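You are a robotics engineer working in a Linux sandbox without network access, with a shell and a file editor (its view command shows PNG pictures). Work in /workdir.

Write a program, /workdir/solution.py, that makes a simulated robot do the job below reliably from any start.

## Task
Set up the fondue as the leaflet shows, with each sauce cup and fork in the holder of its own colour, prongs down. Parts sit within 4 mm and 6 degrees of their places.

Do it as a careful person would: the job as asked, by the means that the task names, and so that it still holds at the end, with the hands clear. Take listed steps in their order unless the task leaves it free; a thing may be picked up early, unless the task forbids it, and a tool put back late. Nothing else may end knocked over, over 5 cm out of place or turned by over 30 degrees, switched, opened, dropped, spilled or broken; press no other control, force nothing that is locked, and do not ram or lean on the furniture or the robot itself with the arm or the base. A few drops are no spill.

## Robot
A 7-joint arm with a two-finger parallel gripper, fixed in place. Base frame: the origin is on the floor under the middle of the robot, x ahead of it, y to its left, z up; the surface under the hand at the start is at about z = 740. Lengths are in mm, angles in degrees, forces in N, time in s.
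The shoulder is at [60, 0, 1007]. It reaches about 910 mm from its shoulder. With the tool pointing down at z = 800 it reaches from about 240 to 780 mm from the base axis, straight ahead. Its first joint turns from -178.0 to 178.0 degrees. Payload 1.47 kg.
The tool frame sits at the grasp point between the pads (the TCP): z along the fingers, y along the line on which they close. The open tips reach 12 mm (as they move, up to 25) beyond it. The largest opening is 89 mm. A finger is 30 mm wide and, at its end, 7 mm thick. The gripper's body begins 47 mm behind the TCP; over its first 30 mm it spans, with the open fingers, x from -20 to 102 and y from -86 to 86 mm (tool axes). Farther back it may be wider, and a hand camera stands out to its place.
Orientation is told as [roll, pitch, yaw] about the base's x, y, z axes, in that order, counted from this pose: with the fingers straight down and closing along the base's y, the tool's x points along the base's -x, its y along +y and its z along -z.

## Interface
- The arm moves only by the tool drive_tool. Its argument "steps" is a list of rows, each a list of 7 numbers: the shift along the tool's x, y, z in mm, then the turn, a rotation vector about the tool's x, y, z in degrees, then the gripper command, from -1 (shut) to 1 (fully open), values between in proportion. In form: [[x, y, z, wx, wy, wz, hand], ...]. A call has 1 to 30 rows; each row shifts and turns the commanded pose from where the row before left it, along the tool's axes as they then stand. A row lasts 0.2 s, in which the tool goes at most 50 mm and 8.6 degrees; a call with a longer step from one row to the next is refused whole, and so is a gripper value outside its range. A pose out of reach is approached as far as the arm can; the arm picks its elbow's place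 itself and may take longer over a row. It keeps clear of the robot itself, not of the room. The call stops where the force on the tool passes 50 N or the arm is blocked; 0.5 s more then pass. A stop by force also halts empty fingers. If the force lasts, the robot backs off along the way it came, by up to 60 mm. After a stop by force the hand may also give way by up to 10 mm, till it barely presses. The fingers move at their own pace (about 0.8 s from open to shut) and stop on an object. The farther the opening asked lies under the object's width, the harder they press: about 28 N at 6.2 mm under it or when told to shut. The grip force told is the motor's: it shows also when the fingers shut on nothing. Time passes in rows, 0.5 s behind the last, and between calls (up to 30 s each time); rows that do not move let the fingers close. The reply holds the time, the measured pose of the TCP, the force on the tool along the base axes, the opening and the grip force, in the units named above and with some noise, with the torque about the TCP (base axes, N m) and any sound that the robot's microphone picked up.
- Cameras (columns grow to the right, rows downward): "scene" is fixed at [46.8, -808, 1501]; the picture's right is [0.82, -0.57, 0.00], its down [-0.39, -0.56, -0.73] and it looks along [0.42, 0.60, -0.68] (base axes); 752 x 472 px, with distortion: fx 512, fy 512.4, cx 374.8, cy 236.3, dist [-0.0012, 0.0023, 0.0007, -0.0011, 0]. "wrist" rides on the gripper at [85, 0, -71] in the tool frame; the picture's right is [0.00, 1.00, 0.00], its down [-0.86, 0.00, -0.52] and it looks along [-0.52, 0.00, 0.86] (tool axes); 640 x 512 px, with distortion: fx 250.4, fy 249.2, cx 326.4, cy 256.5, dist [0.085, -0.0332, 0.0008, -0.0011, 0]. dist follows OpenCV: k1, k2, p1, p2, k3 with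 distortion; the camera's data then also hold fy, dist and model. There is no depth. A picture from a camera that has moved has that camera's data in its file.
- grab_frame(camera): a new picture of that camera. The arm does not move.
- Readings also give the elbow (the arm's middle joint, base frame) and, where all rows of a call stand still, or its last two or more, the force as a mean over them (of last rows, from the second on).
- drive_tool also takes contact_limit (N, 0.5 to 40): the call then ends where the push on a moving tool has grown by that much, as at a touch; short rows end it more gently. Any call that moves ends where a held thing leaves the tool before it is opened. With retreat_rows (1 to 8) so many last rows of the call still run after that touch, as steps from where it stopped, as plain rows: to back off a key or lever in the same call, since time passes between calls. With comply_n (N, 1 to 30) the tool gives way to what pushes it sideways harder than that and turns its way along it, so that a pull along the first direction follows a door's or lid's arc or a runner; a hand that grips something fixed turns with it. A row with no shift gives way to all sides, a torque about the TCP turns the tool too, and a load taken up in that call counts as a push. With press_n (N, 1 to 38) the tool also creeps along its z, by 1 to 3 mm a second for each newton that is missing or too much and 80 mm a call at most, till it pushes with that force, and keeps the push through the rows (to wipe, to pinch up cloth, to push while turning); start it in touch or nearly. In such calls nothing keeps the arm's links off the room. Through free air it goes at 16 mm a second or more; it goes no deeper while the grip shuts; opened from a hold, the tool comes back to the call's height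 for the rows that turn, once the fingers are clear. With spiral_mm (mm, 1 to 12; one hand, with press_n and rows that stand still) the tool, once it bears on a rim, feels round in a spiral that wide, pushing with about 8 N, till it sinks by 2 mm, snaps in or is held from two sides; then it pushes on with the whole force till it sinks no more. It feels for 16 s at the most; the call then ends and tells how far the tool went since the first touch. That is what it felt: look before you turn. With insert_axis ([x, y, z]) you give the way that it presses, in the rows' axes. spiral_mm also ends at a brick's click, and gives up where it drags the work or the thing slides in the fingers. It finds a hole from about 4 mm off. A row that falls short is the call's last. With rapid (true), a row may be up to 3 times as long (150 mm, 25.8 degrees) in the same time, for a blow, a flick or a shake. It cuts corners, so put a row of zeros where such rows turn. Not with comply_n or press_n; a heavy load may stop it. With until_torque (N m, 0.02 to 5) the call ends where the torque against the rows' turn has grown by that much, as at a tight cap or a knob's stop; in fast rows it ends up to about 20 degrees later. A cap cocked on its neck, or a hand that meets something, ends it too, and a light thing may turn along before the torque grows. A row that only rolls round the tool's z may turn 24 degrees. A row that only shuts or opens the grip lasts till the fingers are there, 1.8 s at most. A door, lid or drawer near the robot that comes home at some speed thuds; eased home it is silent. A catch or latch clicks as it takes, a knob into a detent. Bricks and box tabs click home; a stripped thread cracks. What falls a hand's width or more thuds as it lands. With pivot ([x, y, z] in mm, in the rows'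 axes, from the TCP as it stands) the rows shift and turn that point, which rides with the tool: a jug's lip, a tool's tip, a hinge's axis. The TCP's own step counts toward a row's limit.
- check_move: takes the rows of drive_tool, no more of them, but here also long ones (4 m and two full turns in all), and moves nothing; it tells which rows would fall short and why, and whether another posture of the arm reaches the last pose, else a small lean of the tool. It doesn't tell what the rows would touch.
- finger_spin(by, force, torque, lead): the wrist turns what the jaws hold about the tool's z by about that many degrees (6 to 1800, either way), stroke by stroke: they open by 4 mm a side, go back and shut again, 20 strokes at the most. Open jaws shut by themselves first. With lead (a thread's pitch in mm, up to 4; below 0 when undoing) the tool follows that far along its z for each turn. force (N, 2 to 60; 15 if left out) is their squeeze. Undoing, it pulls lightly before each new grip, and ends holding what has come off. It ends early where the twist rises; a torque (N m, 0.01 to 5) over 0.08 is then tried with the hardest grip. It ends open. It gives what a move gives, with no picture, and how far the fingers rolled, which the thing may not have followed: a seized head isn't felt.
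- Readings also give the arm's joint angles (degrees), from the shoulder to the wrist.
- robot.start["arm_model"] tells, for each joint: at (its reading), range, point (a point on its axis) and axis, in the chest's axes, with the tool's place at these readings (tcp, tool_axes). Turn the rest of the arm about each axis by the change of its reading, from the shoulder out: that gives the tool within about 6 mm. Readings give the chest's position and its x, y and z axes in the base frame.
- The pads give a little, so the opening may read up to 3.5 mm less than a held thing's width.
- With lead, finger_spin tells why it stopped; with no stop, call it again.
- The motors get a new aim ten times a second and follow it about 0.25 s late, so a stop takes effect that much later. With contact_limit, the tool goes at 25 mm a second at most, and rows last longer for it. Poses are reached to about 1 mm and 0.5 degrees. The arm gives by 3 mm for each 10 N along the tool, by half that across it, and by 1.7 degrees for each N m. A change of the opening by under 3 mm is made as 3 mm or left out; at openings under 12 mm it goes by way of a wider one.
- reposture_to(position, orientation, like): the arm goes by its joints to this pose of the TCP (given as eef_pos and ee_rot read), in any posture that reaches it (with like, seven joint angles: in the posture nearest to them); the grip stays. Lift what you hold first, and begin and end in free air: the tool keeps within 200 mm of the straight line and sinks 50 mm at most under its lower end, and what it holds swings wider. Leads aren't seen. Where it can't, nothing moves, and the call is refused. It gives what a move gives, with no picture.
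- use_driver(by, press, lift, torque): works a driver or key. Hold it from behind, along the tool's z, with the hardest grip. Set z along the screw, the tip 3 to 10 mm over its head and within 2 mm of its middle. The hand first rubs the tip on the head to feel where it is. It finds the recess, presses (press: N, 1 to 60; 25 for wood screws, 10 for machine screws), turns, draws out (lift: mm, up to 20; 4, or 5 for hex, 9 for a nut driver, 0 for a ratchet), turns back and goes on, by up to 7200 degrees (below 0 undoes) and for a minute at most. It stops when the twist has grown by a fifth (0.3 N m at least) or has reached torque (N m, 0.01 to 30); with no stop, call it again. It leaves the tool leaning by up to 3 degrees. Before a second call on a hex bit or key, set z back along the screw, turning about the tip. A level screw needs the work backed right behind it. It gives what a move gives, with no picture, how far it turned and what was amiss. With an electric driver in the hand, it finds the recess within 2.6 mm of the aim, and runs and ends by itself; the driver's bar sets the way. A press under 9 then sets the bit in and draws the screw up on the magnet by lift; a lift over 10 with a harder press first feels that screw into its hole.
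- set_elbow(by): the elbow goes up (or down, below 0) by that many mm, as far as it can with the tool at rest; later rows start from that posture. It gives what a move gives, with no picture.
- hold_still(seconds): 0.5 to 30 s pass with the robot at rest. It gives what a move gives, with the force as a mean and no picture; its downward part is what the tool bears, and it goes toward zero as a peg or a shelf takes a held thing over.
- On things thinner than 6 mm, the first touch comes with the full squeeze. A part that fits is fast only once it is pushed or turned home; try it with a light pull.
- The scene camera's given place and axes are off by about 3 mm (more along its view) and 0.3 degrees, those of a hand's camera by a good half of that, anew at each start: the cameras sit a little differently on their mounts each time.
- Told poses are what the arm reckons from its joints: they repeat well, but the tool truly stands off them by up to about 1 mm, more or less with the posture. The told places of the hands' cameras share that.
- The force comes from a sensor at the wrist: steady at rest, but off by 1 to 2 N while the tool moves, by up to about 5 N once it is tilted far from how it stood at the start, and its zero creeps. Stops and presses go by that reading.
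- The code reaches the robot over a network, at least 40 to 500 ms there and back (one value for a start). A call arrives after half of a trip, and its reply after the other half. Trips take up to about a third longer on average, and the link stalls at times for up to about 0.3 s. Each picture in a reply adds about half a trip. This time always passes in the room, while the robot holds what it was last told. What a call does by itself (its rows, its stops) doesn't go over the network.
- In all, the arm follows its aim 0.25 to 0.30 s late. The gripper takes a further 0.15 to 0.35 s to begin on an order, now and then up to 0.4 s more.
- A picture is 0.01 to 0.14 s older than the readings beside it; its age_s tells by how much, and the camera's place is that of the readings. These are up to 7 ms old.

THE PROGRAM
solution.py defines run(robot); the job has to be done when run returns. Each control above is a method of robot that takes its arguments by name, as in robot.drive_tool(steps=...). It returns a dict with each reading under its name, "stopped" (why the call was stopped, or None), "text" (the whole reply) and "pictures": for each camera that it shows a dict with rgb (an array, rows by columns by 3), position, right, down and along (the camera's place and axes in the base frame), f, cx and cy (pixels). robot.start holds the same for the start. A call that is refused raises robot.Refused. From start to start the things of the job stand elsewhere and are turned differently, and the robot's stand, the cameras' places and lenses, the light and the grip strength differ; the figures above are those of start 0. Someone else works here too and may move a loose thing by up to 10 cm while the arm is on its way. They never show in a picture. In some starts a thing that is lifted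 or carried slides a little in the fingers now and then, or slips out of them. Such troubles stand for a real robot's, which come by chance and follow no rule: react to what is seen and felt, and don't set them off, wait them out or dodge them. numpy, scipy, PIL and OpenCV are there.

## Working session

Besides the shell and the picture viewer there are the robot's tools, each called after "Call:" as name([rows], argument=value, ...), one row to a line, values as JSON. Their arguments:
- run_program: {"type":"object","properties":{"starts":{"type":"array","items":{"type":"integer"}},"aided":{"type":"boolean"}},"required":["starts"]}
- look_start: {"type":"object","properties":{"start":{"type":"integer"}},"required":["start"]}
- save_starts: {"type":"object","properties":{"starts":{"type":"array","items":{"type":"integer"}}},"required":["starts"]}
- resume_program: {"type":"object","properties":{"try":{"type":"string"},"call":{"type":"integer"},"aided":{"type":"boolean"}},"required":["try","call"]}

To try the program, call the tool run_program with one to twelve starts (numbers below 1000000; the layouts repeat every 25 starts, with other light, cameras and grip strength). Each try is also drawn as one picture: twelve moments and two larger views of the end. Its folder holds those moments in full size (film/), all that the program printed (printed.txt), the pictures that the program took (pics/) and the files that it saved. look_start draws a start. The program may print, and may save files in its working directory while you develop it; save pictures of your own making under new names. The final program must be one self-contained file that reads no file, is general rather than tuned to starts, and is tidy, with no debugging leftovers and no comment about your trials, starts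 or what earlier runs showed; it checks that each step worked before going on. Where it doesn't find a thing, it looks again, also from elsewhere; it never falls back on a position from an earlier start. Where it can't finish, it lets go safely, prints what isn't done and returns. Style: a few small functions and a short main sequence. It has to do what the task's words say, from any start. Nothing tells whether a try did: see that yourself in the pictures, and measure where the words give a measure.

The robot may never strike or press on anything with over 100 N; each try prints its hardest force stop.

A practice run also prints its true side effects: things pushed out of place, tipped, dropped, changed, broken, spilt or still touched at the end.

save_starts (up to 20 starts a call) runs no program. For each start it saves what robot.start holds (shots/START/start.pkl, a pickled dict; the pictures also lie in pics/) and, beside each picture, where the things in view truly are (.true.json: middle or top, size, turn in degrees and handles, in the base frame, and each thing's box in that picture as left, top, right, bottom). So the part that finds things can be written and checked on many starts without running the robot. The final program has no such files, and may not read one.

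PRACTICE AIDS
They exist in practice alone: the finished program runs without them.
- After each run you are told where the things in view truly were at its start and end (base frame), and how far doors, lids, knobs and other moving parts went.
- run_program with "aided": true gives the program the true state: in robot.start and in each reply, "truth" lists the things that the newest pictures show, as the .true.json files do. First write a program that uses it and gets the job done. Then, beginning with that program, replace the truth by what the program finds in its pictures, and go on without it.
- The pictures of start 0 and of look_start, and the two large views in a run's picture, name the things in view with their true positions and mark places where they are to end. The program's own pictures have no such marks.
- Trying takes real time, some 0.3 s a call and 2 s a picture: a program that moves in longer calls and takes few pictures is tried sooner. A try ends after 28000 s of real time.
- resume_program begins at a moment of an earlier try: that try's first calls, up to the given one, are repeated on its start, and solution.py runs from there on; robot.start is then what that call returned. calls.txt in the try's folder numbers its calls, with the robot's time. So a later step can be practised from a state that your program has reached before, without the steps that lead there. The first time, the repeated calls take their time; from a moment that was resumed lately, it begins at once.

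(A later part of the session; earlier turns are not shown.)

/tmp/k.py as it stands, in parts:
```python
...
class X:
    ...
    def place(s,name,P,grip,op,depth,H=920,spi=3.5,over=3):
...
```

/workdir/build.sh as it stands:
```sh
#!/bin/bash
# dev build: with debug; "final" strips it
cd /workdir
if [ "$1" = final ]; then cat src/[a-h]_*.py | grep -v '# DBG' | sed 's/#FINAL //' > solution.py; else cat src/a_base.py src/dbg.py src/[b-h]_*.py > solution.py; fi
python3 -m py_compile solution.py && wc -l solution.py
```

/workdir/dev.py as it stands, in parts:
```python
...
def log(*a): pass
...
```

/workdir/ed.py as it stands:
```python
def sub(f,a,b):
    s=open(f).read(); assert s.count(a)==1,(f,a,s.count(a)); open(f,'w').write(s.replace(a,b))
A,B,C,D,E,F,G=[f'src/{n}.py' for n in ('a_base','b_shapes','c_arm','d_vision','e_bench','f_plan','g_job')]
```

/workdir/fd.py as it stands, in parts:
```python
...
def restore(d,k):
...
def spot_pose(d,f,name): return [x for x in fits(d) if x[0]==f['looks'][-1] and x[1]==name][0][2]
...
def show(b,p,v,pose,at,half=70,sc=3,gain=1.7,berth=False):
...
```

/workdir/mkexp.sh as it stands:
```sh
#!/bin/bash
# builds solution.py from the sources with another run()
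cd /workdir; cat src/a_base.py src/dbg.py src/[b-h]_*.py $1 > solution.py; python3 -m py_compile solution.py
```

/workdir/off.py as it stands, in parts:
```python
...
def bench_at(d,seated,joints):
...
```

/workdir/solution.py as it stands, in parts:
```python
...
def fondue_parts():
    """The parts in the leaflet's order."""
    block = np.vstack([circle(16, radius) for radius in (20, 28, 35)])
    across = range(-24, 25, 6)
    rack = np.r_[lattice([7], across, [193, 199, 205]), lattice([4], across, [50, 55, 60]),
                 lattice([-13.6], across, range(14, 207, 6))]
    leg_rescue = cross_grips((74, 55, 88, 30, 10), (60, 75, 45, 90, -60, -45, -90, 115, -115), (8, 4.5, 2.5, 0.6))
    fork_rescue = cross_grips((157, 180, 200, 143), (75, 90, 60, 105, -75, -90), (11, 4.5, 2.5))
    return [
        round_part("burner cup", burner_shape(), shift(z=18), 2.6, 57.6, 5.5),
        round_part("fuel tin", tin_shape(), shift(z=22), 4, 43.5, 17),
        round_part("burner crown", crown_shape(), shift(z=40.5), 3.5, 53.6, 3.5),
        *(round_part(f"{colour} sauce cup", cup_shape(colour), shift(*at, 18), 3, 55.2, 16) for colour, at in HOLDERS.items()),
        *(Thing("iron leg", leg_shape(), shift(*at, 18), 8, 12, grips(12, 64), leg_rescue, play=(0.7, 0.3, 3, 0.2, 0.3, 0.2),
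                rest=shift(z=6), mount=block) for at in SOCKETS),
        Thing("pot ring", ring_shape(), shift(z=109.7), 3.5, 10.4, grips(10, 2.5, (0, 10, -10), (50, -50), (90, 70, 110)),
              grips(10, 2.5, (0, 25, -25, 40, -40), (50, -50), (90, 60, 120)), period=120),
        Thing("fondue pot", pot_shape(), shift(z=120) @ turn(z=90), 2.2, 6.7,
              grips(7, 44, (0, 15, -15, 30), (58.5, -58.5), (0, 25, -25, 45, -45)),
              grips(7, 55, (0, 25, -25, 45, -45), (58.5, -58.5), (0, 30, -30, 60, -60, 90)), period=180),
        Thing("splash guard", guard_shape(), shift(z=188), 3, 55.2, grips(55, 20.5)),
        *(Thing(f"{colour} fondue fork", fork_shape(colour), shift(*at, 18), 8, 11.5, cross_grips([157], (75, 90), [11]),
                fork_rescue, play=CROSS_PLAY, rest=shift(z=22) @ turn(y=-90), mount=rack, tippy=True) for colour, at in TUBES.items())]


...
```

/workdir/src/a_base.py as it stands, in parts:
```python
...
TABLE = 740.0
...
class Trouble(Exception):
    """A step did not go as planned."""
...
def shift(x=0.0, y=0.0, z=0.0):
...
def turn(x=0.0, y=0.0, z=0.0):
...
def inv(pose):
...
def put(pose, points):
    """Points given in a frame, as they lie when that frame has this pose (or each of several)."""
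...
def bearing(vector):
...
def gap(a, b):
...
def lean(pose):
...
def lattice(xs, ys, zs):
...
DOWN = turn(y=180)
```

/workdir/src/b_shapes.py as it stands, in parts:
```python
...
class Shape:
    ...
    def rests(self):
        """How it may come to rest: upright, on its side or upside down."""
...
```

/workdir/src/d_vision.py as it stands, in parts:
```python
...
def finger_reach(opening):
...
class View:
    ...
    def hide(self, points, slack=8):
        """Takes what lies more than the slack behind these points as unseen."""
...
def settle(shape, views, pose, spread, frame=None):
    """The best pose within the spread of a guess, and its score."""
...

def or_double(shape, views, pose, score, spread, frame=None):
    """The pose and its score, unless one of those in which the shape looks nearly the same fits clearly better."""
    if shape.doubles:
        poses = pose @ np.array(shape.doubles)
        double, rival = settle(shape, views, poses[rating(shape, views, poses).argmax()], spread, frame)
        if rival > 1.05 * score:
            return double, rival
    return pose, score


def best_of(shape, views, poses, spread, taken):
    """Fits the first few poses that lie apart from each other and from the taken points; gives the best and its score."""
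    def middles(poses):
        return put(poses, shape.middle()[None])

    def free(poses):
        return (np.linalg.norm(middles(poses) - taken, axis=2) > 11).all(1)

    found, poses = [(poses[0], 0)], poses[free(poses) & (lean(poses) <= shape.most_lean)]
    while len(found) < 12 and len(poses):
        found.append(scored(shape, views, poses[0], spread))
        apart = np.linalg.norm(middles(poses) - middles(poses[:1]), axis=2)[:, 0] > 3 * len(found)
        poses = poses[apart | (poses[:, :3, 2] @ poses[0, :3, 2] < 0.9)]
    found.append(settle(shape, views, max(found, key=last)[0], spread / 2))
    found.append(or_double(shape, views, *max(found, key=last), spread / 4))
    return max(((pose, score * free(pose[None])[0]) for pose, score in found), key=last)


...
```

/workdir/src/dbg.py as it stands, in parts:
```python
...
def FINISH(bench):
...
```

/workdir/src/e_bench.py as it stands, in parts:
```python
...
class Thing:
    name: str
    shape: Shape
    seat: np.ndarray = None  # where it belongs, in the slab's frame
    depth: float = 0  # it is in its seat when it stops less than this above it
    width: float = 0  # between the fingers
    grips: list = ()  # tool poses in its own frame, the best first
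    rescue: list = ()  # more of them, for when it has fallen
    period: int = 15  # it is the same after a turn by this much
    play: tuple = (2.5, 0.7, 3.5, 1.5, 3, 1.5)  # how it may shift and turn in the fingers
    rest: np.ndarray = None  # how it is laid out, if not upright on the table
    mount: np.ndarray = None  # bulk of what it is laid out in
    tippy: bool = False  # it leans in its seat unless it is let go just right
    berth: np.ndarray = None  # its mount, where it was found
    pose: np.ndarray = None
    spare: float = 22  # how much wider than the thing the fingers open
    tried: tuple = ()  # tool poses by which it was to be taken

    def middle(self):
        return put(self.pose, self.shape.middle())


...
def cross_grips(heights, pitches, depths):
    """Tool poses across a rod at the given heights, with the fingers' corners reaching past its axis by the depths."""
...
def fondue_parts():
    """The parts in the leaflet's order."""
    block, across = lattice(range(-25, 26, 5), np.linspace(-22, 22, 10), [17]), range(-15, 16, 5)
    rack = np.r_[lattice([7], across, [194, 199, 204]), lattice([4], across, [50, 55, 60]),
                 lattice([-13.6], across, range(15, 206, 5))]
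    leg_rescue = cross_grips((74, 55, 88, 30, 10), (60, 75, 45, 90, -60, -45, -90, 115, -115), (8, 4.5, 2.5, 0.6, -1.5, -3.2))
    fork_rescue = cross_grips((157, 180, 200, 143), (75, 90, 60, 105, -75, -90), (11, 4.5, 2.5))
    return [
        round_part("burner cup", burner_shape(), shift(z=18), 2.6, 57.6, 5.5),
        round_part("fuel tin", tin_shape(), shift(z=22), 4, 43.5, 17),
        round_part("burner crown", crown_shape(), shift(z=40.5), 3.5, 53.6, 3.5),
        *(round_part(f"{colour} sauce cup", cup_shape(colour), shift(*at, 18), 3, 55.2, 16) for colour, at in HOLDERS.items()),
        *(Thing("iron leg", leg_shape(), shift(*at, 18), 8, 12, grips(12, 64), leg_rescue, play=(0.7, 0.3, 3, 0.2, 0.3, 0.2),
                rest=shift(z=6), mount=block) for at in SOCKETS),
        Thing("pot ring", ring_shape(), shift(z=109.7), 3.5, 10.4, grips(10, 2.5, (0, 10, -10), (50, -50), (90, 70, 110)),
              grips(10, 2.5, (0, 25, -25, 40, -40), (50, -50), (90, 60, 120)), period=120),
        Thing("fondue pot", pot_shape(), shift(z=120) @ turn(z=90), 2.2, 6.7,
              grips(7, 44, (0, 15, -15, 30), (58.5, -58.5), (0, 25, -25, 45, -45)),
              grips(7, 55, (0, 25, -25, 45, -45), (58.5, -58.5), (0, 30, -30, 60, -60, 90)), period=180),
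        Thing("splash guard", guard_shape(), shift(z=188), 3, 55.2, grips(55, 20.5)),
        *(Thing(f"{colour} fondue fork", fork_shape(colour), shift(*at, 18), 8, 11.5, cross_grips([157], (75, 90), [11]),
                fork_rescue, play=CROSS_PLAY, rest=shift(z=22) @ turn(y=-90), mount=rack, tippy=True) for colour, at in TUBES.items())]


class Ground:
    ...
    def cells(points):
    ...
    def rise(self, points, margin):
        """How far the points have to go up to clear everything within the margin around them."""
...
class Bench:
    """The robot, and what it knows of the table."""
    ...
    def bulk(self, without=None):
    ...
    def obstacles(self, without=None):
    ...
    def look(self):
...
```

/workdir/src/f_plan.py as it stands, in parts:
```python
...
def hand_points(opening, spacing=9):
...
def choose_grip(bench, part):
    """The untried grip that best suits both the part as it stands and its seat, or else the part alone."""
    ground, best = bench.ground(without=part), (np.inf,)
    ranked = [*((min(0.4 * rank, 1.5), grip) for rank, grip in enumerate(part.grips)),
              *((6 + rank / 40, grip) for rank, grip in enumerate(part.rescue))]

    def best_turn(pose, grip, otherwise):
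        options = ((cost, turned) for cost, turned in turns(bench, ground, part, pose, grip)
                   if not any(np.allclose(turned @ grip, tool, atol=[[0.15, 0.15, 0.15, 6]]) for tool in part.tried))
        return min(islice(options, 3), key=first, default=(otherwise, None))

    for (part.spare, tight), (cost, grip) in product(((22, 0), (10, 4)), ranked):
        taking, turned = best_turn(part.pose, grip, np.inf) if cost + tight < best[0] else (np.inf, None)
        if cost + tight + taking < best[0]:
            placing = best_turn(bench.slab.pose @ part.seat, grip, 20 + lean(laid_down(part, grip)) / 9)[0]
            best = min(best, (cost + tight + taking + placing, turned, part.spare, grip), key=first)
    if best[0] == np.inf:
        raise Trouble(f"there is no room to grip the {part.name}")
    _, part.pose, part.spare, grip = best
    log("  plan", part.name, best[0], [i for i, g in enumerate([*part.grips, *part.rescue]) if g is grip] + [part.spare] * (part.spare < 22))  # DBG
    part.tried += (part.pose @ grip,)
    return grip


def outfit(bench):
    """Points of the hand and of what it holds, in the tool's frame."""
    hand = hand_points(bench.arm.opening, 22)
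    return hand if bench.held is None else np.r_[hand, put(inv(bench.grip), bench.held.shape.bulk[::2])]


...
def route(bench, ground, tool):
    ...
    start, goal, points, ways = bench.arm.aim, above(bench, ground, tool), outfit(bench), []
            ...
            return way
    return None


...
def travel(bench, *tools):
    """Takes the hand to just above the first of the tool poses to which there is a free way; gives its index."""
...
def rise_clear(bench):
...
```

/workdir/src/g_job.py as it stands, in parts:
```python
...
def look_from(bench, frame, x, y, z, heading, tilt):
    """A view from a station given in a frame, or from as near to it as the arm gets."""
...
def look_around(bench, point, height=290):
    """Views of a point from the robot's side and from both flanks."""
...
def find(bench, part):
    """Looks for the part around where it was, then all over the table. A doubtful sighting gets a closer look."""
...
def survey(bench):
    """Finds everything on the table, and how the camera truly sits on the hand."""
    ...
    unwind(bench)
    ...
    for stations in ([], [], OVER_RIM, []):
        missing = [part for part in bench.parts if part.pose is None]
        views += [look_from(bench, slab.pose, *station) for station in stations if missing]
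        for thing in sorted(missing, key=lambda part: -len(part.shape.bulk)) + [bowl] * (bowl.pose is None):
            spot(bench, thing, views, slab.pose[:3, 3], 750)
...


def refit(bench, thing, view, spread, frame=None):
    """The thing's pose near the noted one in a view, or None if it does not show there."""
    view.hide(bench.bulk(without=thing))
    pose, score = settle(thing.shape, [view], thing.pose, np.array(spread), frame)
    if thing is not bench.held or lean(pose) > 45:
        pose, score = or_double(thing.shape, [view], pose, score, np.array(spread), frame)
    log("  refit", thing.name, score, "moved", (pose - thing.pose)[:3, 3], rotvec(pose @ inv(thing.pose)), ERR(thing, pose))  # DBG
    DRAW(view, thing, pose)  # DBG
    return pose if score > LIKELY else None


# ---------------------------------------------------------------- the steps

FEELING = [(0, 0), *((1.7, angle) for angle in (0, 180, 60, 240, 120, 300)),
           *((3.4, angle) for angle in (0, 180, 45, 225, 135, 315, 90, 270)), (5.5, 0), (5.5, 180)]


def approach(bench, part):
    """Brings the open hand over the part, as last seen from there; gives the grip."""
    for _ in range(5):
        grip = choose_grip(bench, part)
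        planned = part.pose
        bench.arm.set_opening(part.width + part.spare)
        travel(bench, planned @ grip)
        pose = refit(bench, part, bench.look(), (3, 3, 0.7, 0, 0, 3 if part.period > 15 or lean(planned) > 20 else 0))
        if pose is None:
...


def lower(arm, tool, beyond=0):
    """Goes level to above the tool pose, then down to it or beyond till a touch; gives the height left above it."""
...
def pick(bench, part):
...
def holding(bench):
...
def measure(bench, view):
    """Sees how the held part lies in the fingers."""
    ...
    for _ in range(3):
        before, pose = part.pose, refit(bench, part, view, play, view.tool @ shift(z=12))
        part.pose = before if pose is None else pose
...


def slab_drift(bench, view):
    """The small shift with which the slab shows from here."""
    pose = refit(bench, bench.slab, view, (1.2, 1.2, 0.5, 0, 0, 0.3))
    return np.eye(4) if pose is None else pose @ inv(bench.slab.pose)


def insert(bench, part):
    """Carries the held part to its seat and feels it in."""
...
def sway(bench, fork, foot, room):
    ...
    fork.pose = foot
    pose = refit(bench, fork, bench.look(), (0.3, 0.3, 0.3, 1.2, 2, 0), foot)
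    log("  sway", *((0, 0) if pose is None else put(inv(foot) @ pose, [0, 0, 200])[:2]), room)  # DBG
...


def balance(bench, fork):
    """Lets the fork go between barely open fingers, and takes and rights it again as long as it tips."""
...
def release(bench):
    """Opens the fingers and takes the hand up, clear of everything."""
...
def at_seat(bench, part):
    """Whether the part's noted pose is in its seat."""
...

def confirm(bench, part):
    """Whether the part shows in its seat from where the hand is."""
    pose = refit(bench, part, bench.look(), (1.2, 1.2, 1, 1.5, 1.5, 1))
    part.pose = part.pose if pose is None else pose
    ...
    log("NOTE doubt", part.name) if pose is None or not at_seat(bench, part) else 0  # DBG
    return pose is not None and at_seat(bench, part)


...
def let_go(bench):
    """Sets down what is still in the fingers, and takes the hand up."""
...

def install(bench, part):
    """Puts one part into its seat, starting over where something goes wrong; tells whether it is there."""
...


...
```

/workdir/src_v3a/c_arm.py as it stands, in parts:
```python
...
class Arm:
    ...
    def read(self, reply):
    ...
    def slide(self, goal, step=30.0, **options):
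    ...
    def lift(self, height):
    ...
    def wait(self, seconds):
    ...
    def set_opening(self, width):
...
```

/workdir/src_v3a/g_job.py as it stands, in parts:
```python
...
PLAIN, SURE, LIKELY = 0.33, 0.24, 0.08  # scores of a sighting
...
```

```bash
cd /workdir && python3 drops.py 043 | cut -c1-330
```

```text
== runs/043_start425

burner cup 2/20 z792: S3[.41/.41/.27/.17/.18/.35/.34/.42/.11] e10 t7.6/0 p2.24[1] f-6 f-6 f-6 f-6 f-6 f-5 f-5 f-6 f-5 f-4 C NOTE doubt S3[.25/.25/.27/.14/.13/.24/.25/.29/.27] e194 t41.7/9 S3[.24/.2/.23/.19/.2/.27/.24/.16/.26] e283 t180.0/9 !there is no room to gr S3[.33/.31/.22/.22/.2/.25/.25/.29/.18] e291 t0.0/9 S3[.23/.23/.2/.
== runs/043_start427

fuel tin 10/25 z808: S3[.7/.7/.38/.31/.22/.65/.33/.59/-.0] e1 t0.0/0 p0.0[0] f1 C p0.31[0]
burner crown 9/18 z821: S3[.35/.35/.27/.19/.17/.35/.33/.64/-.0] e1 t28.7/29 p1.01[0] f1 C p0.0[0] f1 C p0.02[0] f-0 C f2 C f1 C p0.75[0]
iron leg 10/30 z877: S3[.16/.18/.25/.25/.5/.57/.06] e2 t88.3/88 p8.63[19] f-0 C p0.44[0] f26 f7 C NOTE doubt S3[.16/.16/.18/.15/.15/.36/.01] e120 t54.3/0 p1.25[0] S3[.21/.21/.22/.25/.23/.41/.01] e1 t0.4/0 p0.0[0] f-0 C p0.2[0] f2 C p0.05[0] f0 C p0.39[0] f0 C p0.76[1] f8 f7 f6 f1 C p4.16[0]
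blue fondue fo 22/40 z851: S3[.46/.09/.08/.71/.46/.63/.1] e2 t88.0/90 p8.75[10] f-0 C p3.93[0] f0 C p4.04[0] f0 C p3.18[0]
green fondue f 3/47 z814: S3[.61/.07/.1/.43/.59/.53/.18] p3.19[0] f0 C
== runs/043_start428

iron leg 19/28 z906: S3[.37/.33/.41/.14/.17/.23/-.02] e0 t0.0/0 p0.0[0] f-0 C p0.21[0]
iron leg 5/28 z872: S3[.17/.22/.31/.23/.29/.18/-.02] e12 t0.0/0 S3[.17/.2/.2/.32/.3/.32/.0] e4 t90.0/87 !there is no room to gr S3[.19/.2/.22/.31/.29/.36/.33] e2 t86.7/87 S3[.21/.18/.2/.35/.27/.34/.41] e1 t86.9/87 S3[.18/.16/.21/.27/.29/.32/.42] e1 t86.6/87 S3[.19/.18/.19/.27/.3/.35/.4] e1 t86.6/87 S3[.19/.16/.18/.25/.28/.28/.41
== runs/043_start430

burner crown 9/18 z837: S3[.38/.38/.32/.18/.16/.38/.34/.54/-.0] e2 t28.7/29 p1.03[0] f1 C p0.04[0] f0 C p0.03[0] f0 C p0.11[0] f-0 C f1 C p0.25[0] f-1 C p0.64[0]
iron leg 21/26 z906: S3[.2/.15/.27/.41/.32/.41/.03] e1 t90.0/90 p11.48[100] NOTE unwin !TROUBLE there is no fr S3[.1/.12/.11/.44/.26/.39/.39] e1 t90.0/90 p41.25[162] p12.21[105] p42.22[165] p12.51[89] p41.28[166] S3[.12/.13/.13/.44/.27/.39/.45] e1 t88.7/90 p41.51[169] p11.26[35] !leg has to be laid dow S3[.18/.17/.16/.73/.32/.65
iron leg 5/21 z876: S3[.21/.21/.16/.64/.43/.58/.13] e1 t90.0/90 !there is no room to gr S3[.14/.17/.16/.62/.42/.55/.62] e0 t89.9/90 S3[.14/.14/.17/.62/.41/.56/.64] e0 t89.5/90 S3[.14/.15/.16/.62/.39/.54/.62] e0 t89.8/90 S3[.14/.14/.16/.61/.41/.49/.63] e0 t89.8/90 S3[.14/.15/.16/.62/.44/.55/.62] e1 t89.9/90 S3[.15/.15/.14/.64/.41
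== runs/043_start434

fuel tin 12/25 z827: S3[.69/.7/.37/.35/.23/.7/.36/.6/-.01] e0 t0.0/0 p0.0[0] f1 C p0.3[0] S3[.73/.73/.29/.16/.12/.73/.33/.63/-.01] e0 t0.0/0
burner crown 3/21 z788: S3[.65/.65/.38/.17/.12/.64/.37/.58/-.0] e0 t0.0/0 p0.3[0] f1 C p0.0[0] f1 C p0.03[0] f0 C f0 C p0.02[0] f1 C p0.43[0]
iron leg 24/27 z890: S3[.13/.15/.12/.1/.16/.21/.02] e144 t34.1/0 S3[.12/.11/.1/.12/.14/.12/.02] e152 t90.0/0 S7[.2/.2/.2/.26/.25/.18/.05] e446 t90.0/0 S3[.12/.12/.09/.24/.22/.28/.0] e515 t82.7/0 p11.74[29] !TROUBLE the iron leg i S3[.12/.12/.11/.3/.25/.29/.3] e513 t83.5/0 S3[.1/.1/.1/.26/.26/.28/.31] e514 t81.9/0 p11.64[29] NOTE
== runs/043_start437

iron leg 6/26 z871: S3[.13/.16/.16/.62/.34/.55/.02] e1 t90.0/90 p12.7[88] f-0 C p0.76[1] NOTE unwin
iron leg 7/29 z890: S3[.18/.19/.15/.68/.41/.61/.02] e1 t90.0/90 p8.69[19] f0 C p0.6[0]
iron leg 11/20 z869: S3[.15/.15/.18/.23/.3/.25/.05] e1 t90.0/90 S3[.14/.18/.17/.17/.31/.3/-.01] e1 t90.0/90 p13.47[78] S3[.19/.16/.17/.17/.31/.26/.21] e1 t90.0/90 S3[.14/.17/.18/.16/.3/.26/.22] e1 t90.0/90 p42.2[185] S3[.18/.19/.21/.2/.33/.27/.29] e1 t90.0/90 S3[.16/.11/.18/.13/.31/.28/.29] e1 t90.0/90 p12.16[105] p12.16[35] p[1
pot ring 10/35 z788: S3[.58/.58/.25/.11/.08/.51/-.02] e0 t0.0/0 p0.11[0] f0 C p0.35[0] f-0 C p0.96[1]
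splash guard 1/32 z808: S3[.71/.7/.27/.09/.08/.39/.35/.63/.23] e0 t0.0/0 p0.98[1] f3 C p4.07[0]
blue fondue fo 35/42 z1014: S3[.42/.11/.13/.55/.4/.48/-.0] e2 t88.0/90 p10.56[46] f5 !the blue fondue fork i NOTE unwin S3[.09/.12/.11/.11/.1/.54/.0] e1 t102.8/102 p4.75[1] f-0 C p3.98[0]
yellow fondue  2/40 z813: S3[.66/.06/.06/.43/.6/.57/.25] e0 t90.0/90 p5.16[1] f69 f69 f-1 C p4.15[0]
red fondue for 34/37 z1012: S3[.28/.1/.09/.35/.24/.12/.01] !is no room to grip the S3[.31/.13/.03/.4/.28/.51/.35] p11.38[29] !the red fondue fork is S3[.37/.17/.0/.44/.33/.43/-.0] S3[.36/.09/.11/.42/.34/.47/.39] p10.95[11] f-2 S3[.41/.07/.07/.11/.34/.54/.05] p9.35[9] f-1 C NOTE doubt S3[.12/.28/.33/.11/.11/.15/.45] p4.91[0] f-1 
green fondue f 41/44 z1007: S3[.37/.15/.0/.45/.36/.4/.01] p9.7[46] f3 C NOTE unwin
```

```bash
cd /workdir && cp -r src src_v3b && cat > /tmp/e1.py <<'EOF'
from ed import *
sub(D,'''def or_double(shape, views, pose, score, spread, frame=None):
    """The pose and its score, unless one of those in which the shape looks nearly the same fits clearly better."""''','''def or_double(shape, views, pose, score, factor, spread, frame=None):
    """The pose and its score, unless one of those in which the shape looks nearly the same fits better by the factor."""''')
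sub(D,'if rival > 1.05 * score:','if rival > factor * score:')
sub(D,'*max(found, key=last), spread / 4))','*max(found, key=last), 1.05, spread / 4))')
sub(E,'(8, 4.5, 2.5, 0.6, -1.5, -3.2))','(8, 4.5, 2.5, 0.6))')
sub(E,'''    tried: tuple = ()  # tool poses by which it was to be taken
''','''    tried: tuple = ()  # tool poses by which it was to be taken
    done: bool = False  # it was in its seat when last seen
''')
sub(G,'''def refit(bench, thing, view, spread, frame=None):
    """The thing's pose near the noted one in a view, or None if it does not show there."""
    view.hide(bench.bulk(without=thing))
    pose, score = settle(thing.shape, [view], thing.pose, np.array(spread), frame)
    if thing is not bench.held or lean(pose) > 45:
        pose, score = or_double(thing.shape, [view], pose, score, np.array(spread), frame)
''','''def refit(bench, thing, views, spread, frame=None):
    """The thing's pose near the noted one in the views, or None if it does not show there."""
    for view in views:
        view.hide(bench.bulk(without=thing))
    pose, score = settle(thing.shape, views, thing.pose, np.array(spread), frame)
    if thing is not bench.held or lean(pose) > 45:
        pose, score = or_double(thing.shape, views, pose, score, 1.15, np.array(spread), frame)
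''')
sub(G,'''    return pose if score > LIKELY else None
''','''    return pose if score > LIKELY else None


def look_over(bench):
    """Views of the slab. If it has been pushed, its noted pose follows, and so do those of the seated parts."""
    slab, views = bench.slab, look_around(bench, bench.slab.middle())
    pose = refit(bench, slab, views, (10, 10, 0, 0, 0, 3))
    if pose is not None and gap(pose, slab.pose) > 2:
        log("NOTE slab follows", (pose - slab.pose)[:3, 3])  # DBG
        for thing in [*(part for part in bench.parts if part.done), slab]:
            thing.pose = pose @ inv(slab.pose) @ thing.pose
    return views
''')
sub(G,'pose = refit(bench, part, bench.look(), (3, 3','pose = refit(bench, part, [bench.look()], (3, 3')
sub(G,'refit(bench, part, view, play,','refit(bench, part, [view], play,')
sub(G,'refit(bench, bench.slab, view, (1.2','refit(bench, bench.slab, [view], (1.2')
sub(G,'refit(bench, fork, bench.look(), (0.3','refit(bench, fork, [bench.look()], (0.3')
sub(G,'''def confirm(bench, part):
    """Whether the part shows in its seat from where the hand is."""
    pose = refit(bench, part, bench.look(), (1.2, 1.2, 1, 1.5, 1.5, 1))''','''def confirm(bench, part, views):
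    """Notes whether the part shows in its seat."""
    pose = refit(bench, part, views, (1.2, 1.2, 1, 1.5, 1.5, 1))''')
sub(G,'    return pose is not None and at_seat(bench, part)\n','    part.done = pose is not None and at_seat(bench, part)\n')
s=open(G).read(); i=s.index('def install(')
s=s[:i]+'''def recover(bench, part):
    """Frees the hand and finds out how things stand after a mishap."""
    let_go(bench)
    look_over(bench)
    find(bench, part)
    part.done = at_seat(bench, part)


def transfer(bench, part):
    pick(bench, part)
    insert(bench, part)
    if part.tippy:
        balance(bench, part)
    release(bench)
    confirm(bench, part, [bench.look()])


def install(bench, part):
    """Puts one part into its seat, starting over where something goes wrong."""
    for attempt in range(12):
        log("PART", part.name)  # DBG
        try:
            if attempt or part.tried:
                recover(bench, part)
            if not part.done:
                transfer(bench, part)
        except (Trouble, bench.robot.Refused) as trouble:
            print(f"{part.name}: {trouble}") if "stopped on its way" not in str(trouble) else 0  # DBG
            #FINAL print(f"{part.name}: {trouble}")
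            log("TROUBLE", trouble)  # DBG
        if part.done:
            return
    raise Trouble(f"the {part.name} could not be seated")


def inspect(bench):
    """Checks that the parts which nothing covers are still in their seats."""
    log("PART", "inspect")  # DBG
    views = look_over(bench)
    for part in bench.parts:
        if part.name.endswith(("sauce cup", "guard", "fork")):
            confirm(bench, part, views)


def missing(bench):
    return [part for part in bench.parts if not part.done]


def run(robot):
    bench = Bench(robot)
    try:
        survey(bench)
        for _ in range(4):
            if missing(bench):
                for part in missing(bench):
                    install(bench, part)
                inspect(bench)
    except (Trouble, robot.Refused) as trouble:
        print(f"Stopped: {trouble}")
    let_go(bench)
    bench.arm.lift(80)
    FINISH(bench)  # DBG
    print("Not done: " + ", ".join(part.name for part in missing(bench)) if missing(bench) else "The fondue is set up.")
'''
s=s.replace('''        missing = [part for part in bench.parts if part.pose is None]
        views += [look_from(bench, slab.pose, *station) for station in stations if missing]
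        for thing in sorted(missing,''','''        unseen = [part for part in bench.parts if part.pose is None]
        views += [look_from(bench, slab.pose, *station) for station in stations if unseen]
        for thing in sorted(unseen,''')
open(G,'w').write(s)
EOF
python3 /tmp/e1.py && ./build.sh && cat dev.py dv.py | head -50; export OMP_NUM_THREADS=1; (python3 t12.py runs/042* runs/041* > /tmp/a.txt 2>&1 & python3 t12.py runs/043* runs/040* > /tmp/b.txt 2>&1; wait); cat /tmp/a.txt /tmp/b.txt
```

```text
1428 solution.py
import glob, json, pickle, time, sys, os
for f in ('a_base','b_shapes','c_arm','d_vision','e_bench','f_plan','g_job'): exec(compile(open(f'/workdir/src/{f}.py').read(),f,'exec'))
from geo import load
from mont import mont
np.set_printoptions(precision=2,suppress=True,linewidth=200)
def log(*a): pass
_N=[0]
DUMP=FINISH=SOUND=TRUTH=ERR=DRAW=SEATERR=log
def truth(n): return json.load(open(f'/workdir/shots/{n%25}/pics/000_scene.true.json'))['things']
def optics_for(d):
    o=Optics.__new__(Optics); o.place=np.eye(4); o.place[:3,3]=85,0,-71; o.place[:3,:3]=np.array([[0,1,0],[-.8571,0,-.5152],[-.5152,0,.8571]]).T
    o.error,o.balance=np.eye(4),np.ones(3); return o
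def overlay(view,items,crop=None,sc=2,gain=1.3,mask=False):
    im=np.clip(255*(view.lens['rgb'][:,:,::-1]/255*gain)**0.8,0,255).astype(np.uint8)
    if mask: im[cv2.Canny((view.free<4999).astype(np.uint8)*255,50,100)>0]=(0,0,255)
    o=np.zeros(2); size=(640*sc,512*sc)
    if crop is not None: o=view.pixels(np.array(crop[0],float))[0]-crop[1]; size=(2*crop[1]*sc,)*2
    im=cv2.warpAffine(im,np.array([[sc,0,-sc*o[0]],[0,sc,-sc*o[1]]]),tuple(map(int,size)),flags=cv2.INTER_CUBIC)
    for shape,pose in items:
        _,Q,_,seen=view.contour(shape,pose[None])
        for q in Q[seen]: cv2.circle(im,tuple(np.round((q-o)*sc*16).astype(int).tolist()),20,(255,255,0),-1,cv2.LINE_AA,4)
    return im
from dev import *
def run_views(d):
    """look number -> picture file"""
    fs=sorted(glob.glob(f'runs/{d}/pics/*_wrist.png'))
    return fs
def fits(d):
    out=[]
    with open(f'runs/{d}/fits.pkl','rb') as f:
        while True:
            try: out.append(pickle.load(f))
            except EOFError: return out
def view_of(d,n,opening):
    F=[f for f in fits(d) if f[0]<=n][-1]
    o=optics_for(d); o.error,o.balance=F[3],F[4]
    return View(load(run_views(d)[n]),o,opening)
def bright(im,g=1.3): return np.clip(255*(im/255*g)**0.8,0,255).astype(np.uint8)
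RUNS1=['014_start200','014_start201']+[f'020_start20{i}' for i in range(2,8)]
def in_hand(d,name):
    F=fits(d); return [f for f,g in zip(F,F[1:]) if name in f[1] and g[1]=='slab' and g[0]==f[0]]
042_start407
042_start416 | yellow fondue fork 3.1 0
042_start420
042_start421
042_start423
041_start226
041_start232
041_start242
041_start248
043_start425
043_start427 | red sauce cup 3.2 0
043_start428
043_start430
043_start434
043_start437
040_start224
040_start232
040_start246
040_start248
```

```bash
cd /workdir && cat > /tmp/e2.py <<'EOF'
from ed import *
sub(F,'''    """The untried grip that best suits both the part as it stands and its seat, or else the part alone."""''','''    """The untried grip that best suits both the part as it stands and its seat, or else the part alone, or None."""''')
sub(F,'''        raise Trouble(f"there is no room to grip the {part.name}")
''','''        return None
''')
sub(F,'''def outfit(bench):''','''def shoves(bench, part):
    """Yields a cost, and the tool's first and last pose, for each free way to push the part with shut fingers."""
    ground, hand, bulk = bench.ground(without=part), hand_points(0), put(part.pose, part.shape.bulk)
    for angle, aside, height, spin, length in product(range(0, 360, 90), (0, 6, -6), (2.5, 10), (0, 180), (30, 60, 100)):
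        frame = shift(*part.middle()[:2], bulk[:, 2].min()) @ turn(z=bearing(part.pose[:3, 2]) + angle)
        points, way = put(inv(frame), bulk), np.array([frame @ shift(x) for x in np.linspace(0, length, 11)])
        tools = way @ shift(points[:, 0].min() - 23, aside, height + finger_reach(0)) @ turn(z=spin) @ DOWN
        sunk, crowded = (np.mean(ground.rise(put(way, points)[:, :, None], margin) > 2, 1) for margin in (0, 30))
        if ground.rise(put(tools, hand), 4).max() < 0 and sunk.max() < sunk[0] + 0.03:
            astray = abs(put(inv(bench.slab.pose), way[-1, :3, 3])[0]) / 600
            yield crowded[-1] + astray + length / 1000 + abs(aside) / 100 + 0.2 * (angle % 180 > 0), tools[0], tools[-1]


def outfit(bench):''')
sub(G,'''def approach(bench, part):
    """Brings the open hand over the part, as last seen from there; gives the grip."""
    for _ in range(5):
        grip = choose_grip(bench, part)
        planned = part.pose
''','''def shove(bench, part):
    """Pushes a part that leaves no room for the fingers to a freer place."""
    options = sorted(shoves(bench, part), key=first)[:12]
    bench.arm.set_opening(0)
    _, start, end = options[travel(bench, *(option[1] for option in options))]
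    log("NOTE shove", start[:3, 3], end[:3, 3])  # DBG
    if lower(bench.arm, start) < 2:
        bench.arm.slide(end, 5, contact_limit=5)
        part.pose = shift(*(bench.arm.aim - start)[:3, 3]) @ part.pose
    rise_clear(bench)


def approach(bench, part):
    """Brings the open hand over the part, as last seen from there; gives the grip."""
    for _ in range(5):
        grip = choose_grip(bench, part)
        if grip is None:
            shove(bench, part)
            raise Trouble(f"there was no room to grip the {part.name}")
        planned = part.pose
''')
EOF
python3 /tmp/e2.py && ./build.sh && cat > t23.py <<'EOF'
# shove planner on recorded finds and made-up places
from fd import *
from off import bench_at
def tell(b,p):
    t=time.time(); g=choose_grip(b,p); t1=time.time()
    o=sorted(shoves(b,p),key=first)
    print('grip',g is not None,f'{t1-t:.0f}s',len(o),f'{time.time()-t1:.0f}s',p.middle().round(),[(round(c,2),s[:3,3].round(),(e-s)[:2,3].round()) for c,s,e in o[:4:2]])
    if o:
        p.pose=shift(*(o[0][2]-o[0][1])[:3,3])@p.pose; p.tried=(); print('   after:',choose_grip(b,p) is not None)
for d,k in [('043_start428',3),('043_start430',7)]:
    b,p,V,f=restore(d,k); p.pose=spot_pose(d,f,p.name); p.pose=p.pose@turn(z=bearing(p.pose[2,:2])); tell(b,p)
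for a in (60,90,135,200,300):
    b=bench_at('041_start226',7,[0,15,0,100,0,65,0]); p=b.parts[7]
    p.pose=b.slab.pose@turn(z=a)@shift(151)@turn(z=90)@p.shape.rests()[1]; p.pose=p.pose@turn(z=bearing(p.pose[2,:2])); tell(b,p)
EOF
OMP_NUM_THREADS=1 python3 t23.py
```

```text
1456 solution.py
grip False 4s 0 0s [ 589. -244.  747.] []
grip False 4s 12 0s [ 571. -370.  746.] [(np.float64(0.9), array([ 573., -445.,  775.]), array([-2., 60.])), (np.float64(0.96), array([ 579., -445.,  775.]), array([-2., 60.]))]
   after: True
grip False 4s 0 0s [555. 132. 745.] []
grip False 3s 6 0s [480. 152. 745.] [(np.float64(0.89), array([555., 158., 767.]), array([-60.,  -0.])), (np.float64(1.11), array([555., 158., 767.]), array([-30.,  -0.]))]
   after: True
grip False 4s 4 0s [373. 108. 745.] [(np.float64(1.22), array([316.,  59., 767.]), array([21., 21.])), (np.float64(1.22), array([316.,  59., 774.]), array([21., 21.]))]
   after: False
grip False 4s 24 0s [338. -51. 745.] [(np.float64(0.72), array([307.,  18., 767.]), array([ 34., -94.])), (np.float64(0.72), array([307.,  18., 774.]), array([ 34., -94.]))]
   after: True
grip False 4s 0 0s [ 555. -130.  745.] []
```

```bash
cd /workdir && cat > t24.py <<'EOF'
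from fd import *
from off import bench_at
def pic(b,p,h=110):
    g=b.ground(without=p); H=g.heights[0]; c=np.array(g.cells(p.middle()))
    im=cv2.applyColorMap((np.clip((H-740)/40,0,1)**0.6*255).astype(np.uint8),cv2.COLORMAP_VIRIDIS)
    im[g.cells(put(p.pose,p.shape.bulk))]=(0,0,255)
    return cv2.resize(im[c[0]-h//2:c[0]+h//2,c[1]-h//2:c[1]+h//2][::-1,::-1],(330,330),interpolation=cv2.INTER_NEAREST)
ims=[]
b,p,V,f=restore('043_start428',3); p.pose=spot_pose('043_start428',f,p.name); ims.append(pic(b,p))
ims.append(cv2.resize(show(b,p,V[1],p.pose,p.middle()),(330,330)))
for a in (60,135,300):
    b=bench_at('041_start226',7,[0,15,0,100,0,65,0]); p=b.parts[7]
    p.pose=b.slab.pose@turn(z=a)@shift(151)@turn(z=90)@p.shape.rests()[1]; ims.append(pic(b,p))
cv2.imwrite('v/a.png',np.hstack(ims))
EOF
OMP_NUM_THREADS=1 python3 t24.py
```

```text
(no output)
```

View /workdir/v/a.png

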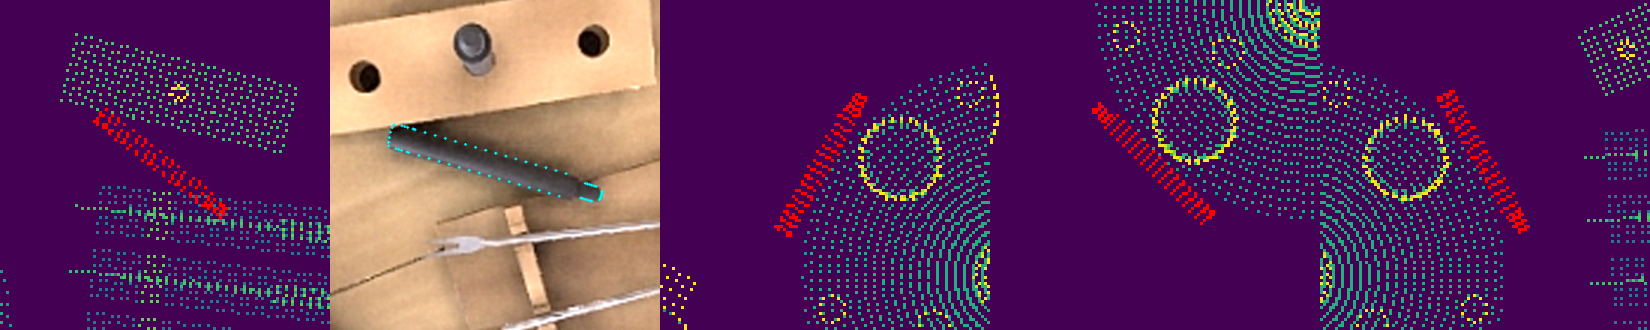

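```bash
cd /workdir && cat > /tmp/e3.py <<'EOF'
from ed import *
sub(F,'''    for angle, aside, height, spin, length in product(range(0, 360, 90), (0, 6, -6), (2.5, 10), (0, 180), (30, 60, 100)):
''','''    stances = [*product((0, 180), (0, 7, -7)), *product((90, 270), (0, 14, -14))]
    for angle, (spin, aside), height, length in product(range(0, 360, 90), stances, (2.5, 10), (30, 60, 100)):
''')
sub(F,'''        tools = way @ shift(points[:, 0].min() - 23, aside,''','''        tools = way @ shift(points[:, 0].min() - (16 if spin % 180 else 23), aside,''')
EOF
python3 /tmp/e3.py; OMP_NUM_THREADS=1 python3 t23.py | cut -c1-150; cat > exp_shallow.py <<'EOF'


def run(robot):
    bench = Bench(robot); arm = bench.arm
    survey(bench)
    leg = bench.parts[7]
    pick(bench, leg); rise_clear(bench)
    crowd = bench.obstacles(without=leg)[:, :2]
    spots = put(bench.slab.pose, lattice(range(-60, 91, 30), range(-300, 301, 30), [0]))
    at = max(spots, key=lambda at: np.hypot(*(crowd - at[:2]).T).min())
    tool = shift(*at) @ turn(z=bearing(at) + 180) @ shift(45, 0, 3) @ turn(y=-0) @ bench.grip
    tool = shift(*at[:2], 0) @ turn(z=bearing(at)) @ shift(-40, 0, TABLE + 5) @ turn(y=25) @ turn(z=180) @ bench.grip
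    travel(bench, tool); lower(arm, tool, 8); release(bench); arm.wait(2)
    find(bench, leg)
    for pitch, depth in ((90, 0.6), (90, -1.5), (90, -3.2), (60, 0.6), (60, -1.5), (60, -3.2), (75, -1.5), (45, -1.5)):
        try:
            leg.grips, leg.rescue, leg.tried = [], cross_grips([74], [pitch, -pitch], [depth]), ()
            grip = approach(bench, leg)
            h = lower(arm, leg.pose @ grip); z = arm.pose[2, 3]
            arm.set_opening(0); o = arm.opening
            bench.held, bench.grip = leg, inv(leg.pose) @ arm.pose
            ok = arm.lift(50); arm.slide(shift(20) @ arm.aim); arm.slide(shift(-20) @ arm.aim)
            if holding(bench): measure(bench, bench.look())
            print(pitch, depth, "h", round(h, 1), "opening", o, arm.opening, ok, "lean", round(lean(leg.pose), 1), [(t["centre"], t["tilt"]) for t in _TRUTH if "leg" in t["name"] and t["tilt"] > 20])
            if holding(bench): lower(arm, shift(z=z - arm.aim[2, 3]) @ arm.aim, 2)
            release(bench)
            find(bench, leg)
        except Trouble as e: print(pitch, depth, e)
    for k in range(3):
        a = leg.middle(); shove(bench, leg); b = leg.middle(); find(bench, leg)
        print("shove", a, b, leg.middle())
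LIMIT = 2000
EOF
./mkexp.sh exp_shallow.py
```

```text
grip False 4s 0 0s [ 589. -244.  747.] []
grip False 4s 18 0s [ 571. -370.  746.] [(np.float64(0.9), array([ 573., -445.,  775.]), array([-2., 60.])), (np.float64(0.97), array([ 580., -445.,  
   after: True
grip False 4s 18 0s [555. 132. 745.] [(np.float64(0.92), array([503., 178., 774.]), array([ 87., -50.])), (np.float64(0.97), array([621., 110., 767.])
   after: True
grip False 4s 30 0s [480. 152. 745.] [(np.float64(0.78), array([548., 166., 767.]), array([-100.,   -0.])), (np.float64(0.78), array([548., 166., 767.
   after: True
grip False 4s 28 0s [373. 108. 745.] [(np.float64(0.89), array([411., 166., 767.]), array([-71., -71.])), (np.float64(0.89), array([411., 166., 767.])
   after: True
grip False 4s 48 0s [338. -51. 745.] [(np.float64(0.73), array([306.,  17., 767.]), array([ 34., -94.])), (np.float64(0.73), array([306.,  17., 767.])
   after: True
grip False 4s 14 0s [ 555. -130.  745.] [(np.float64(0.86), array([ 504., -176.,  767.]), array([87., 50.])), (np.float64(1.05), array([ 504., -176., 
   after: True
```

Call:
run_program(starts=[427], aided=true)

```text
start 427: the program ran to its end; ended at 470 s after 201 calls; force stops 1, the hardest at 50 N; side effects: none; picture: runs/044_start427/film.png
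truly, at the start (base frame, mm): soapstone fondue slab middle [480.0, 10.0, 784.0], turned -89.0 degrees; burner cup middle [643.0, 215.0, 749.0], turned -58.0 degrees; fuel tin middle [705.0, 332.0, 756.0], turned -156.0 degrees; burner crown middle [547.0, 275.0, 748.0], turned -80.0 degrees; iron leg middle [671.0, -218.0, 798.0], turned -98.0 degrees; iron leg middle [664.0, -268.0, 798.0], turned -98.0 degrees; iron leg middle [657.0, -317.0, 798.0], turned -98.0 degrees; pot ring middle [382.0, 441.0, 748.0], turned 166.0 degrees; fondue pot middle [410.0, 271.0, 777.0], turned 2.0 degrees; splash guard middle [635.0, 467.0, 756.0], turned -32.0 degrees; green sauce cup middle [348.0, -185.0, 758.0], turned -90.0 degrees; red sauce cup middle [334.0, -299.0, 758.0], turned 47.0 degrees; blue sauce cup middle [438.0, -470.0, 758.0], turned 83.0 degrees; yellow sauce cup middle [329.0, -476.0, 758.0], turned -42.0 degrees; blue fondue fork middle [436.0, -294.0, 762.0], turned -2.0 degrees; yellow fondue fork middle [478.0, -295.0, 762.0], turned -2.0 degrees
truly, at the end (base frame, mm): soapstone fondue slab middle [480.0, 10.0, 784.0], turned -89.0 degrees; burner cup middle [721.0, 251.0, 749.0], turned -51.0 degrees; fuel tin middle [705.0, 332.0, 756.0], turned -156.0 degrees; burner crown middle [547.0, 275.0, 748.0], turned -80.0 degrees; iron leg middle [728.0, 211.0, 746.0], turned -110.0 degrees; iron leg middle [664.0, -268.0, 798.0], turned -98.0 degrees; iron leg middle [657.0, -317.0, 798.0], turned -98.0 degrees; pot ring middle [382.0, 441.0, 748.0], turned 166.0 degrees; fondue pot middle [410.0, 271.0, 777.0], turned 2.0 degrees; splash guard middle [635.0, 467.0, 756.0], turned -32.0 degrees; green sauce cup middle [348.0, -185.0, 758.0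], turned -90.0 degrees; red sauce cup middle [334.0, -299.0, 758.0], turned 47.0 degrees; blue fondue fork middle [436.0, -294.0, 762.0], turned -2.0 degrees; yellow fondue fork middle [478.0, -295.0, 762.0], turned -2.0 degrees; red fondue fork middle [520.0, -297.0, 762.0], turned -2.0 degrees; green fondue fork middle [563.0, -298.0, 762.0], turned 178.0 degrees
90 0.6 h -0.4 opening 11.5 11.5 True lean 87.4 [([576.0, 192.0, 804.0], 81)]
90 -1.5 h 0.1 opening 10.5 0.0 False lean 81.9 [([576.0, 193.0, 754.0], 80)]
90 -3.2 there was no room to grip the iron leg
60 0.6 there was no room to grip the iron leg
60 -1.5 there was no room to grip the iron leg
60 -3.2 there was no room to grip the iron leg
75 -1.5 h -0.3 opening 0.0 0.0 True lean 90.0 [([600.0, 223.0, 746.0], 90)]
45 -1.5 there was no room to grip the iron leg
shove [637.6 128.7 745.3] [637.6 128.7 745.3] [641.9 167.2 745.1]
shove [641.9 167.2 745.1] [701.2 161.  744.9] [692.2 172.3 745.1]
shove [692.2 172.3 745.1] [739.9 208.5 744.9] [727.8 210.7 745.1]
```

```bash
cd /workdir && grep -n -E "NOTE|plan|spot iron|stopped|refit" runs/044_start427/log.txt | sed -n 4,60p | sed 's/  */ /g' | cut -c1-200
```

```text
69: spot iron leg 8 750 [0.46] err [-0.2 -0.5 0.5] tilt 0.0/0
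73: plan iron leg 0.34 [0]
80: refit iron leg 0.45 moved [ 0.4 -0.1 0. ] [0. 0. 0.] err [ 0.3 -0.6 0.5] tilt 0.0/0
96: read 102.5 [564.2 190.6 821. ] [0.8, -0.9, -1.6] 12.0 [ 1. 48. 30. 76. -18. 87. 13.] stopped in row 9: the force on the tool changed by as much as was aske 
110:NOTE moved burner cup [643.0, 215.0, 749.0] [646.0, 216.0, 749.0]
123: spot iron leg 3 170 [0.17, 0.18, 0.15, 0.45, 0.37, 0.43, 0.12] err [ 0.5 -1.3 -8.9] tilt 90.0/80
124: plan iron leg 36.33 [1]
133: refit iron leg 0.26 moved [-1. -4. 0.2] [-0. -0. -4.1] err [-1.8 -1.7 -8.7] tilt 90.0/80
146: refit iron leg 0.25 moved [-99.2 -31.6 3.5] [ -1.7 -0.4 179.9] err [-1.4 -1. -4.3] tilt 88.7/81
147: refit iron leg 0.31 moved [0.2 0.4 1.2] [ 0.4 -1.3 -0. ] err [-1.2 -0.6 -1.9] tilt 87.4/81
150: read 147.3 [553.4 186.5 769. ] [0.1, -0.2, 0.2] 11.5 [-18. 36. 41. 113. -34. 43. 26.] stopped in row 18: the force on the tool changed by as much as was ask 
177: spot iron leg 3 170 [0.22, 0.24, 0.15, 0.43, 0.36, 0.46, 0.5] err [ 0.5 -0.3 -0.8] tilt 81.9/80
178: plan iron leg 10.71 [0]
187: refit iron leg 0.34 moved [-1.4 -0.2 -0.3] [-0. 0. 0.5] err [-1. 0. -1.] tilt 81.9/80
193: read 181.9 [591.1 197.7 787.1] [-0.4, -0.3, 4.5] 0.0 [-13. 34. 35. 112. -33. 35. 26.] stopped in row 2: the force on the tool passed its limit at 50 N (the 
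210:NOTE moved burner cup [646.0, 216.0, 749.0] [665.0, 221.0, 749.0]
225: spot iron leg 3 170 [0.09, 0.1, 0.14, 0.28, 0.28, 0.3, 0.22] err [ 1.5 -3.4 3.6] tilt 91.4/90
247: spot iron leg 3 80 [0.05, 0.06, 0.11, 0.29, 0.23, 0.26, 0.22] err [ 0.6 -3.1 -0.9] tilt 90.0/90
248: plan iron leg 36.13 [1]
255: refit iron leg 0.37 moved [-99.5 -31.2 0.1] [ 15.2 -43.8 -173.2] err [ 0.3 0.2 -0.8] tilt 90.0/90
263:NOTE shove [597.2 164.5 766.5] [587.2 192.8 766.5]
279:NOTE shove [570.7 239.5 766.4] [580.8 211.2 766.4]
297:NOTE shove [597.4 163.7 766.8] [587.3 191.9 766.8]
311:NOTE shove [506.9 193.3 766.9] [535.2 203.3 766.9]
320: plan iron leg 10.61 [0]
327:NOTE moved burner cup [665.0, 221.0, 749.0] [671.0, 221.0, 749.0]
328: refit iron leg 0.32 moved [-5.6 -7.9 -0.1] [-0. 0. 2.6] err [-0. -0.4 -0.5] tilt 90.0/90
329: plan iron leg 10.61 [0]
336: refit iron leg 0.33 moved [-0.1 0.1 -0.2] [-0. -0. -0.2] err [-0. -0.4 -0.6] tilt 90.0/90
341: read 314.9 [623.7 241.2 777.2] [1.2, -0.1, 0.0] 0.0 [ 38. 56. -18. 65. 1. 76. 6.] stopped in row 1: the held thing left the tool; the commanded pose is 
367: spot iron leg 3 170 [0.1, 0.15, 0.12, 0.38, 0.28, 0.33, 0.03] err [-0.9 -0.5 -0.9] tilt 90.0/90
375:NOTE shove [579.7 236.1 766.8] [616.8 143.2 766.8]
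389:NOTE shove [629.6 148.8 766.9] [640.7 120.9 766.9]
392: read 369.1 [630.3 148.9 775.8] [0.6, -0.1, -0.1] 0.0 [ -9. 40. 28. 98. -24. 47. -172.] stopped in row 7: the force on the tool changed by as much as was aske 
397:NOTE unwind [ -9.8 38.4 29.2 97.4 -23.1 50.4 -173.2]
406:NOTE moved burner cup [672.0, 219.0, 749.0] [681.0, 214.0, 749.0]
417: spot iron leg 3 170 [0.1, 0.14, 0.09, 0.54, 0.33, 0.49, 0.01] err [-0. -0.3 -0.9] tilt 90.0/90
425:NOTE shove [613.5 170. 766.8] [673.2 164.2 766.8]
440:NOTE moved burner cup [681.0, 214.0, 749.0] [700.0, 221.0, 749.0]
451: spot iron leg 3 170 [0.11, 0.21, 0.22, 0.54, 0.32, 0.48, 0.05] err [-0.1 -0.3 -0.9] tilt 90.0/90
457:NOTE shove [669.4 155.1 766.8] [717.3 191.2 766.8]
474:NOTE moved burner cup [700.0, 221.0, 749.0] [721.0, 251.0, 749.0]
485: spot iron leg 3 170 [0.2, 0.23, 0.18, 0.53, 0.14, 0.47, 0.11] err [-0.7 -0.1 -0.9] tilt 90.0/90
```

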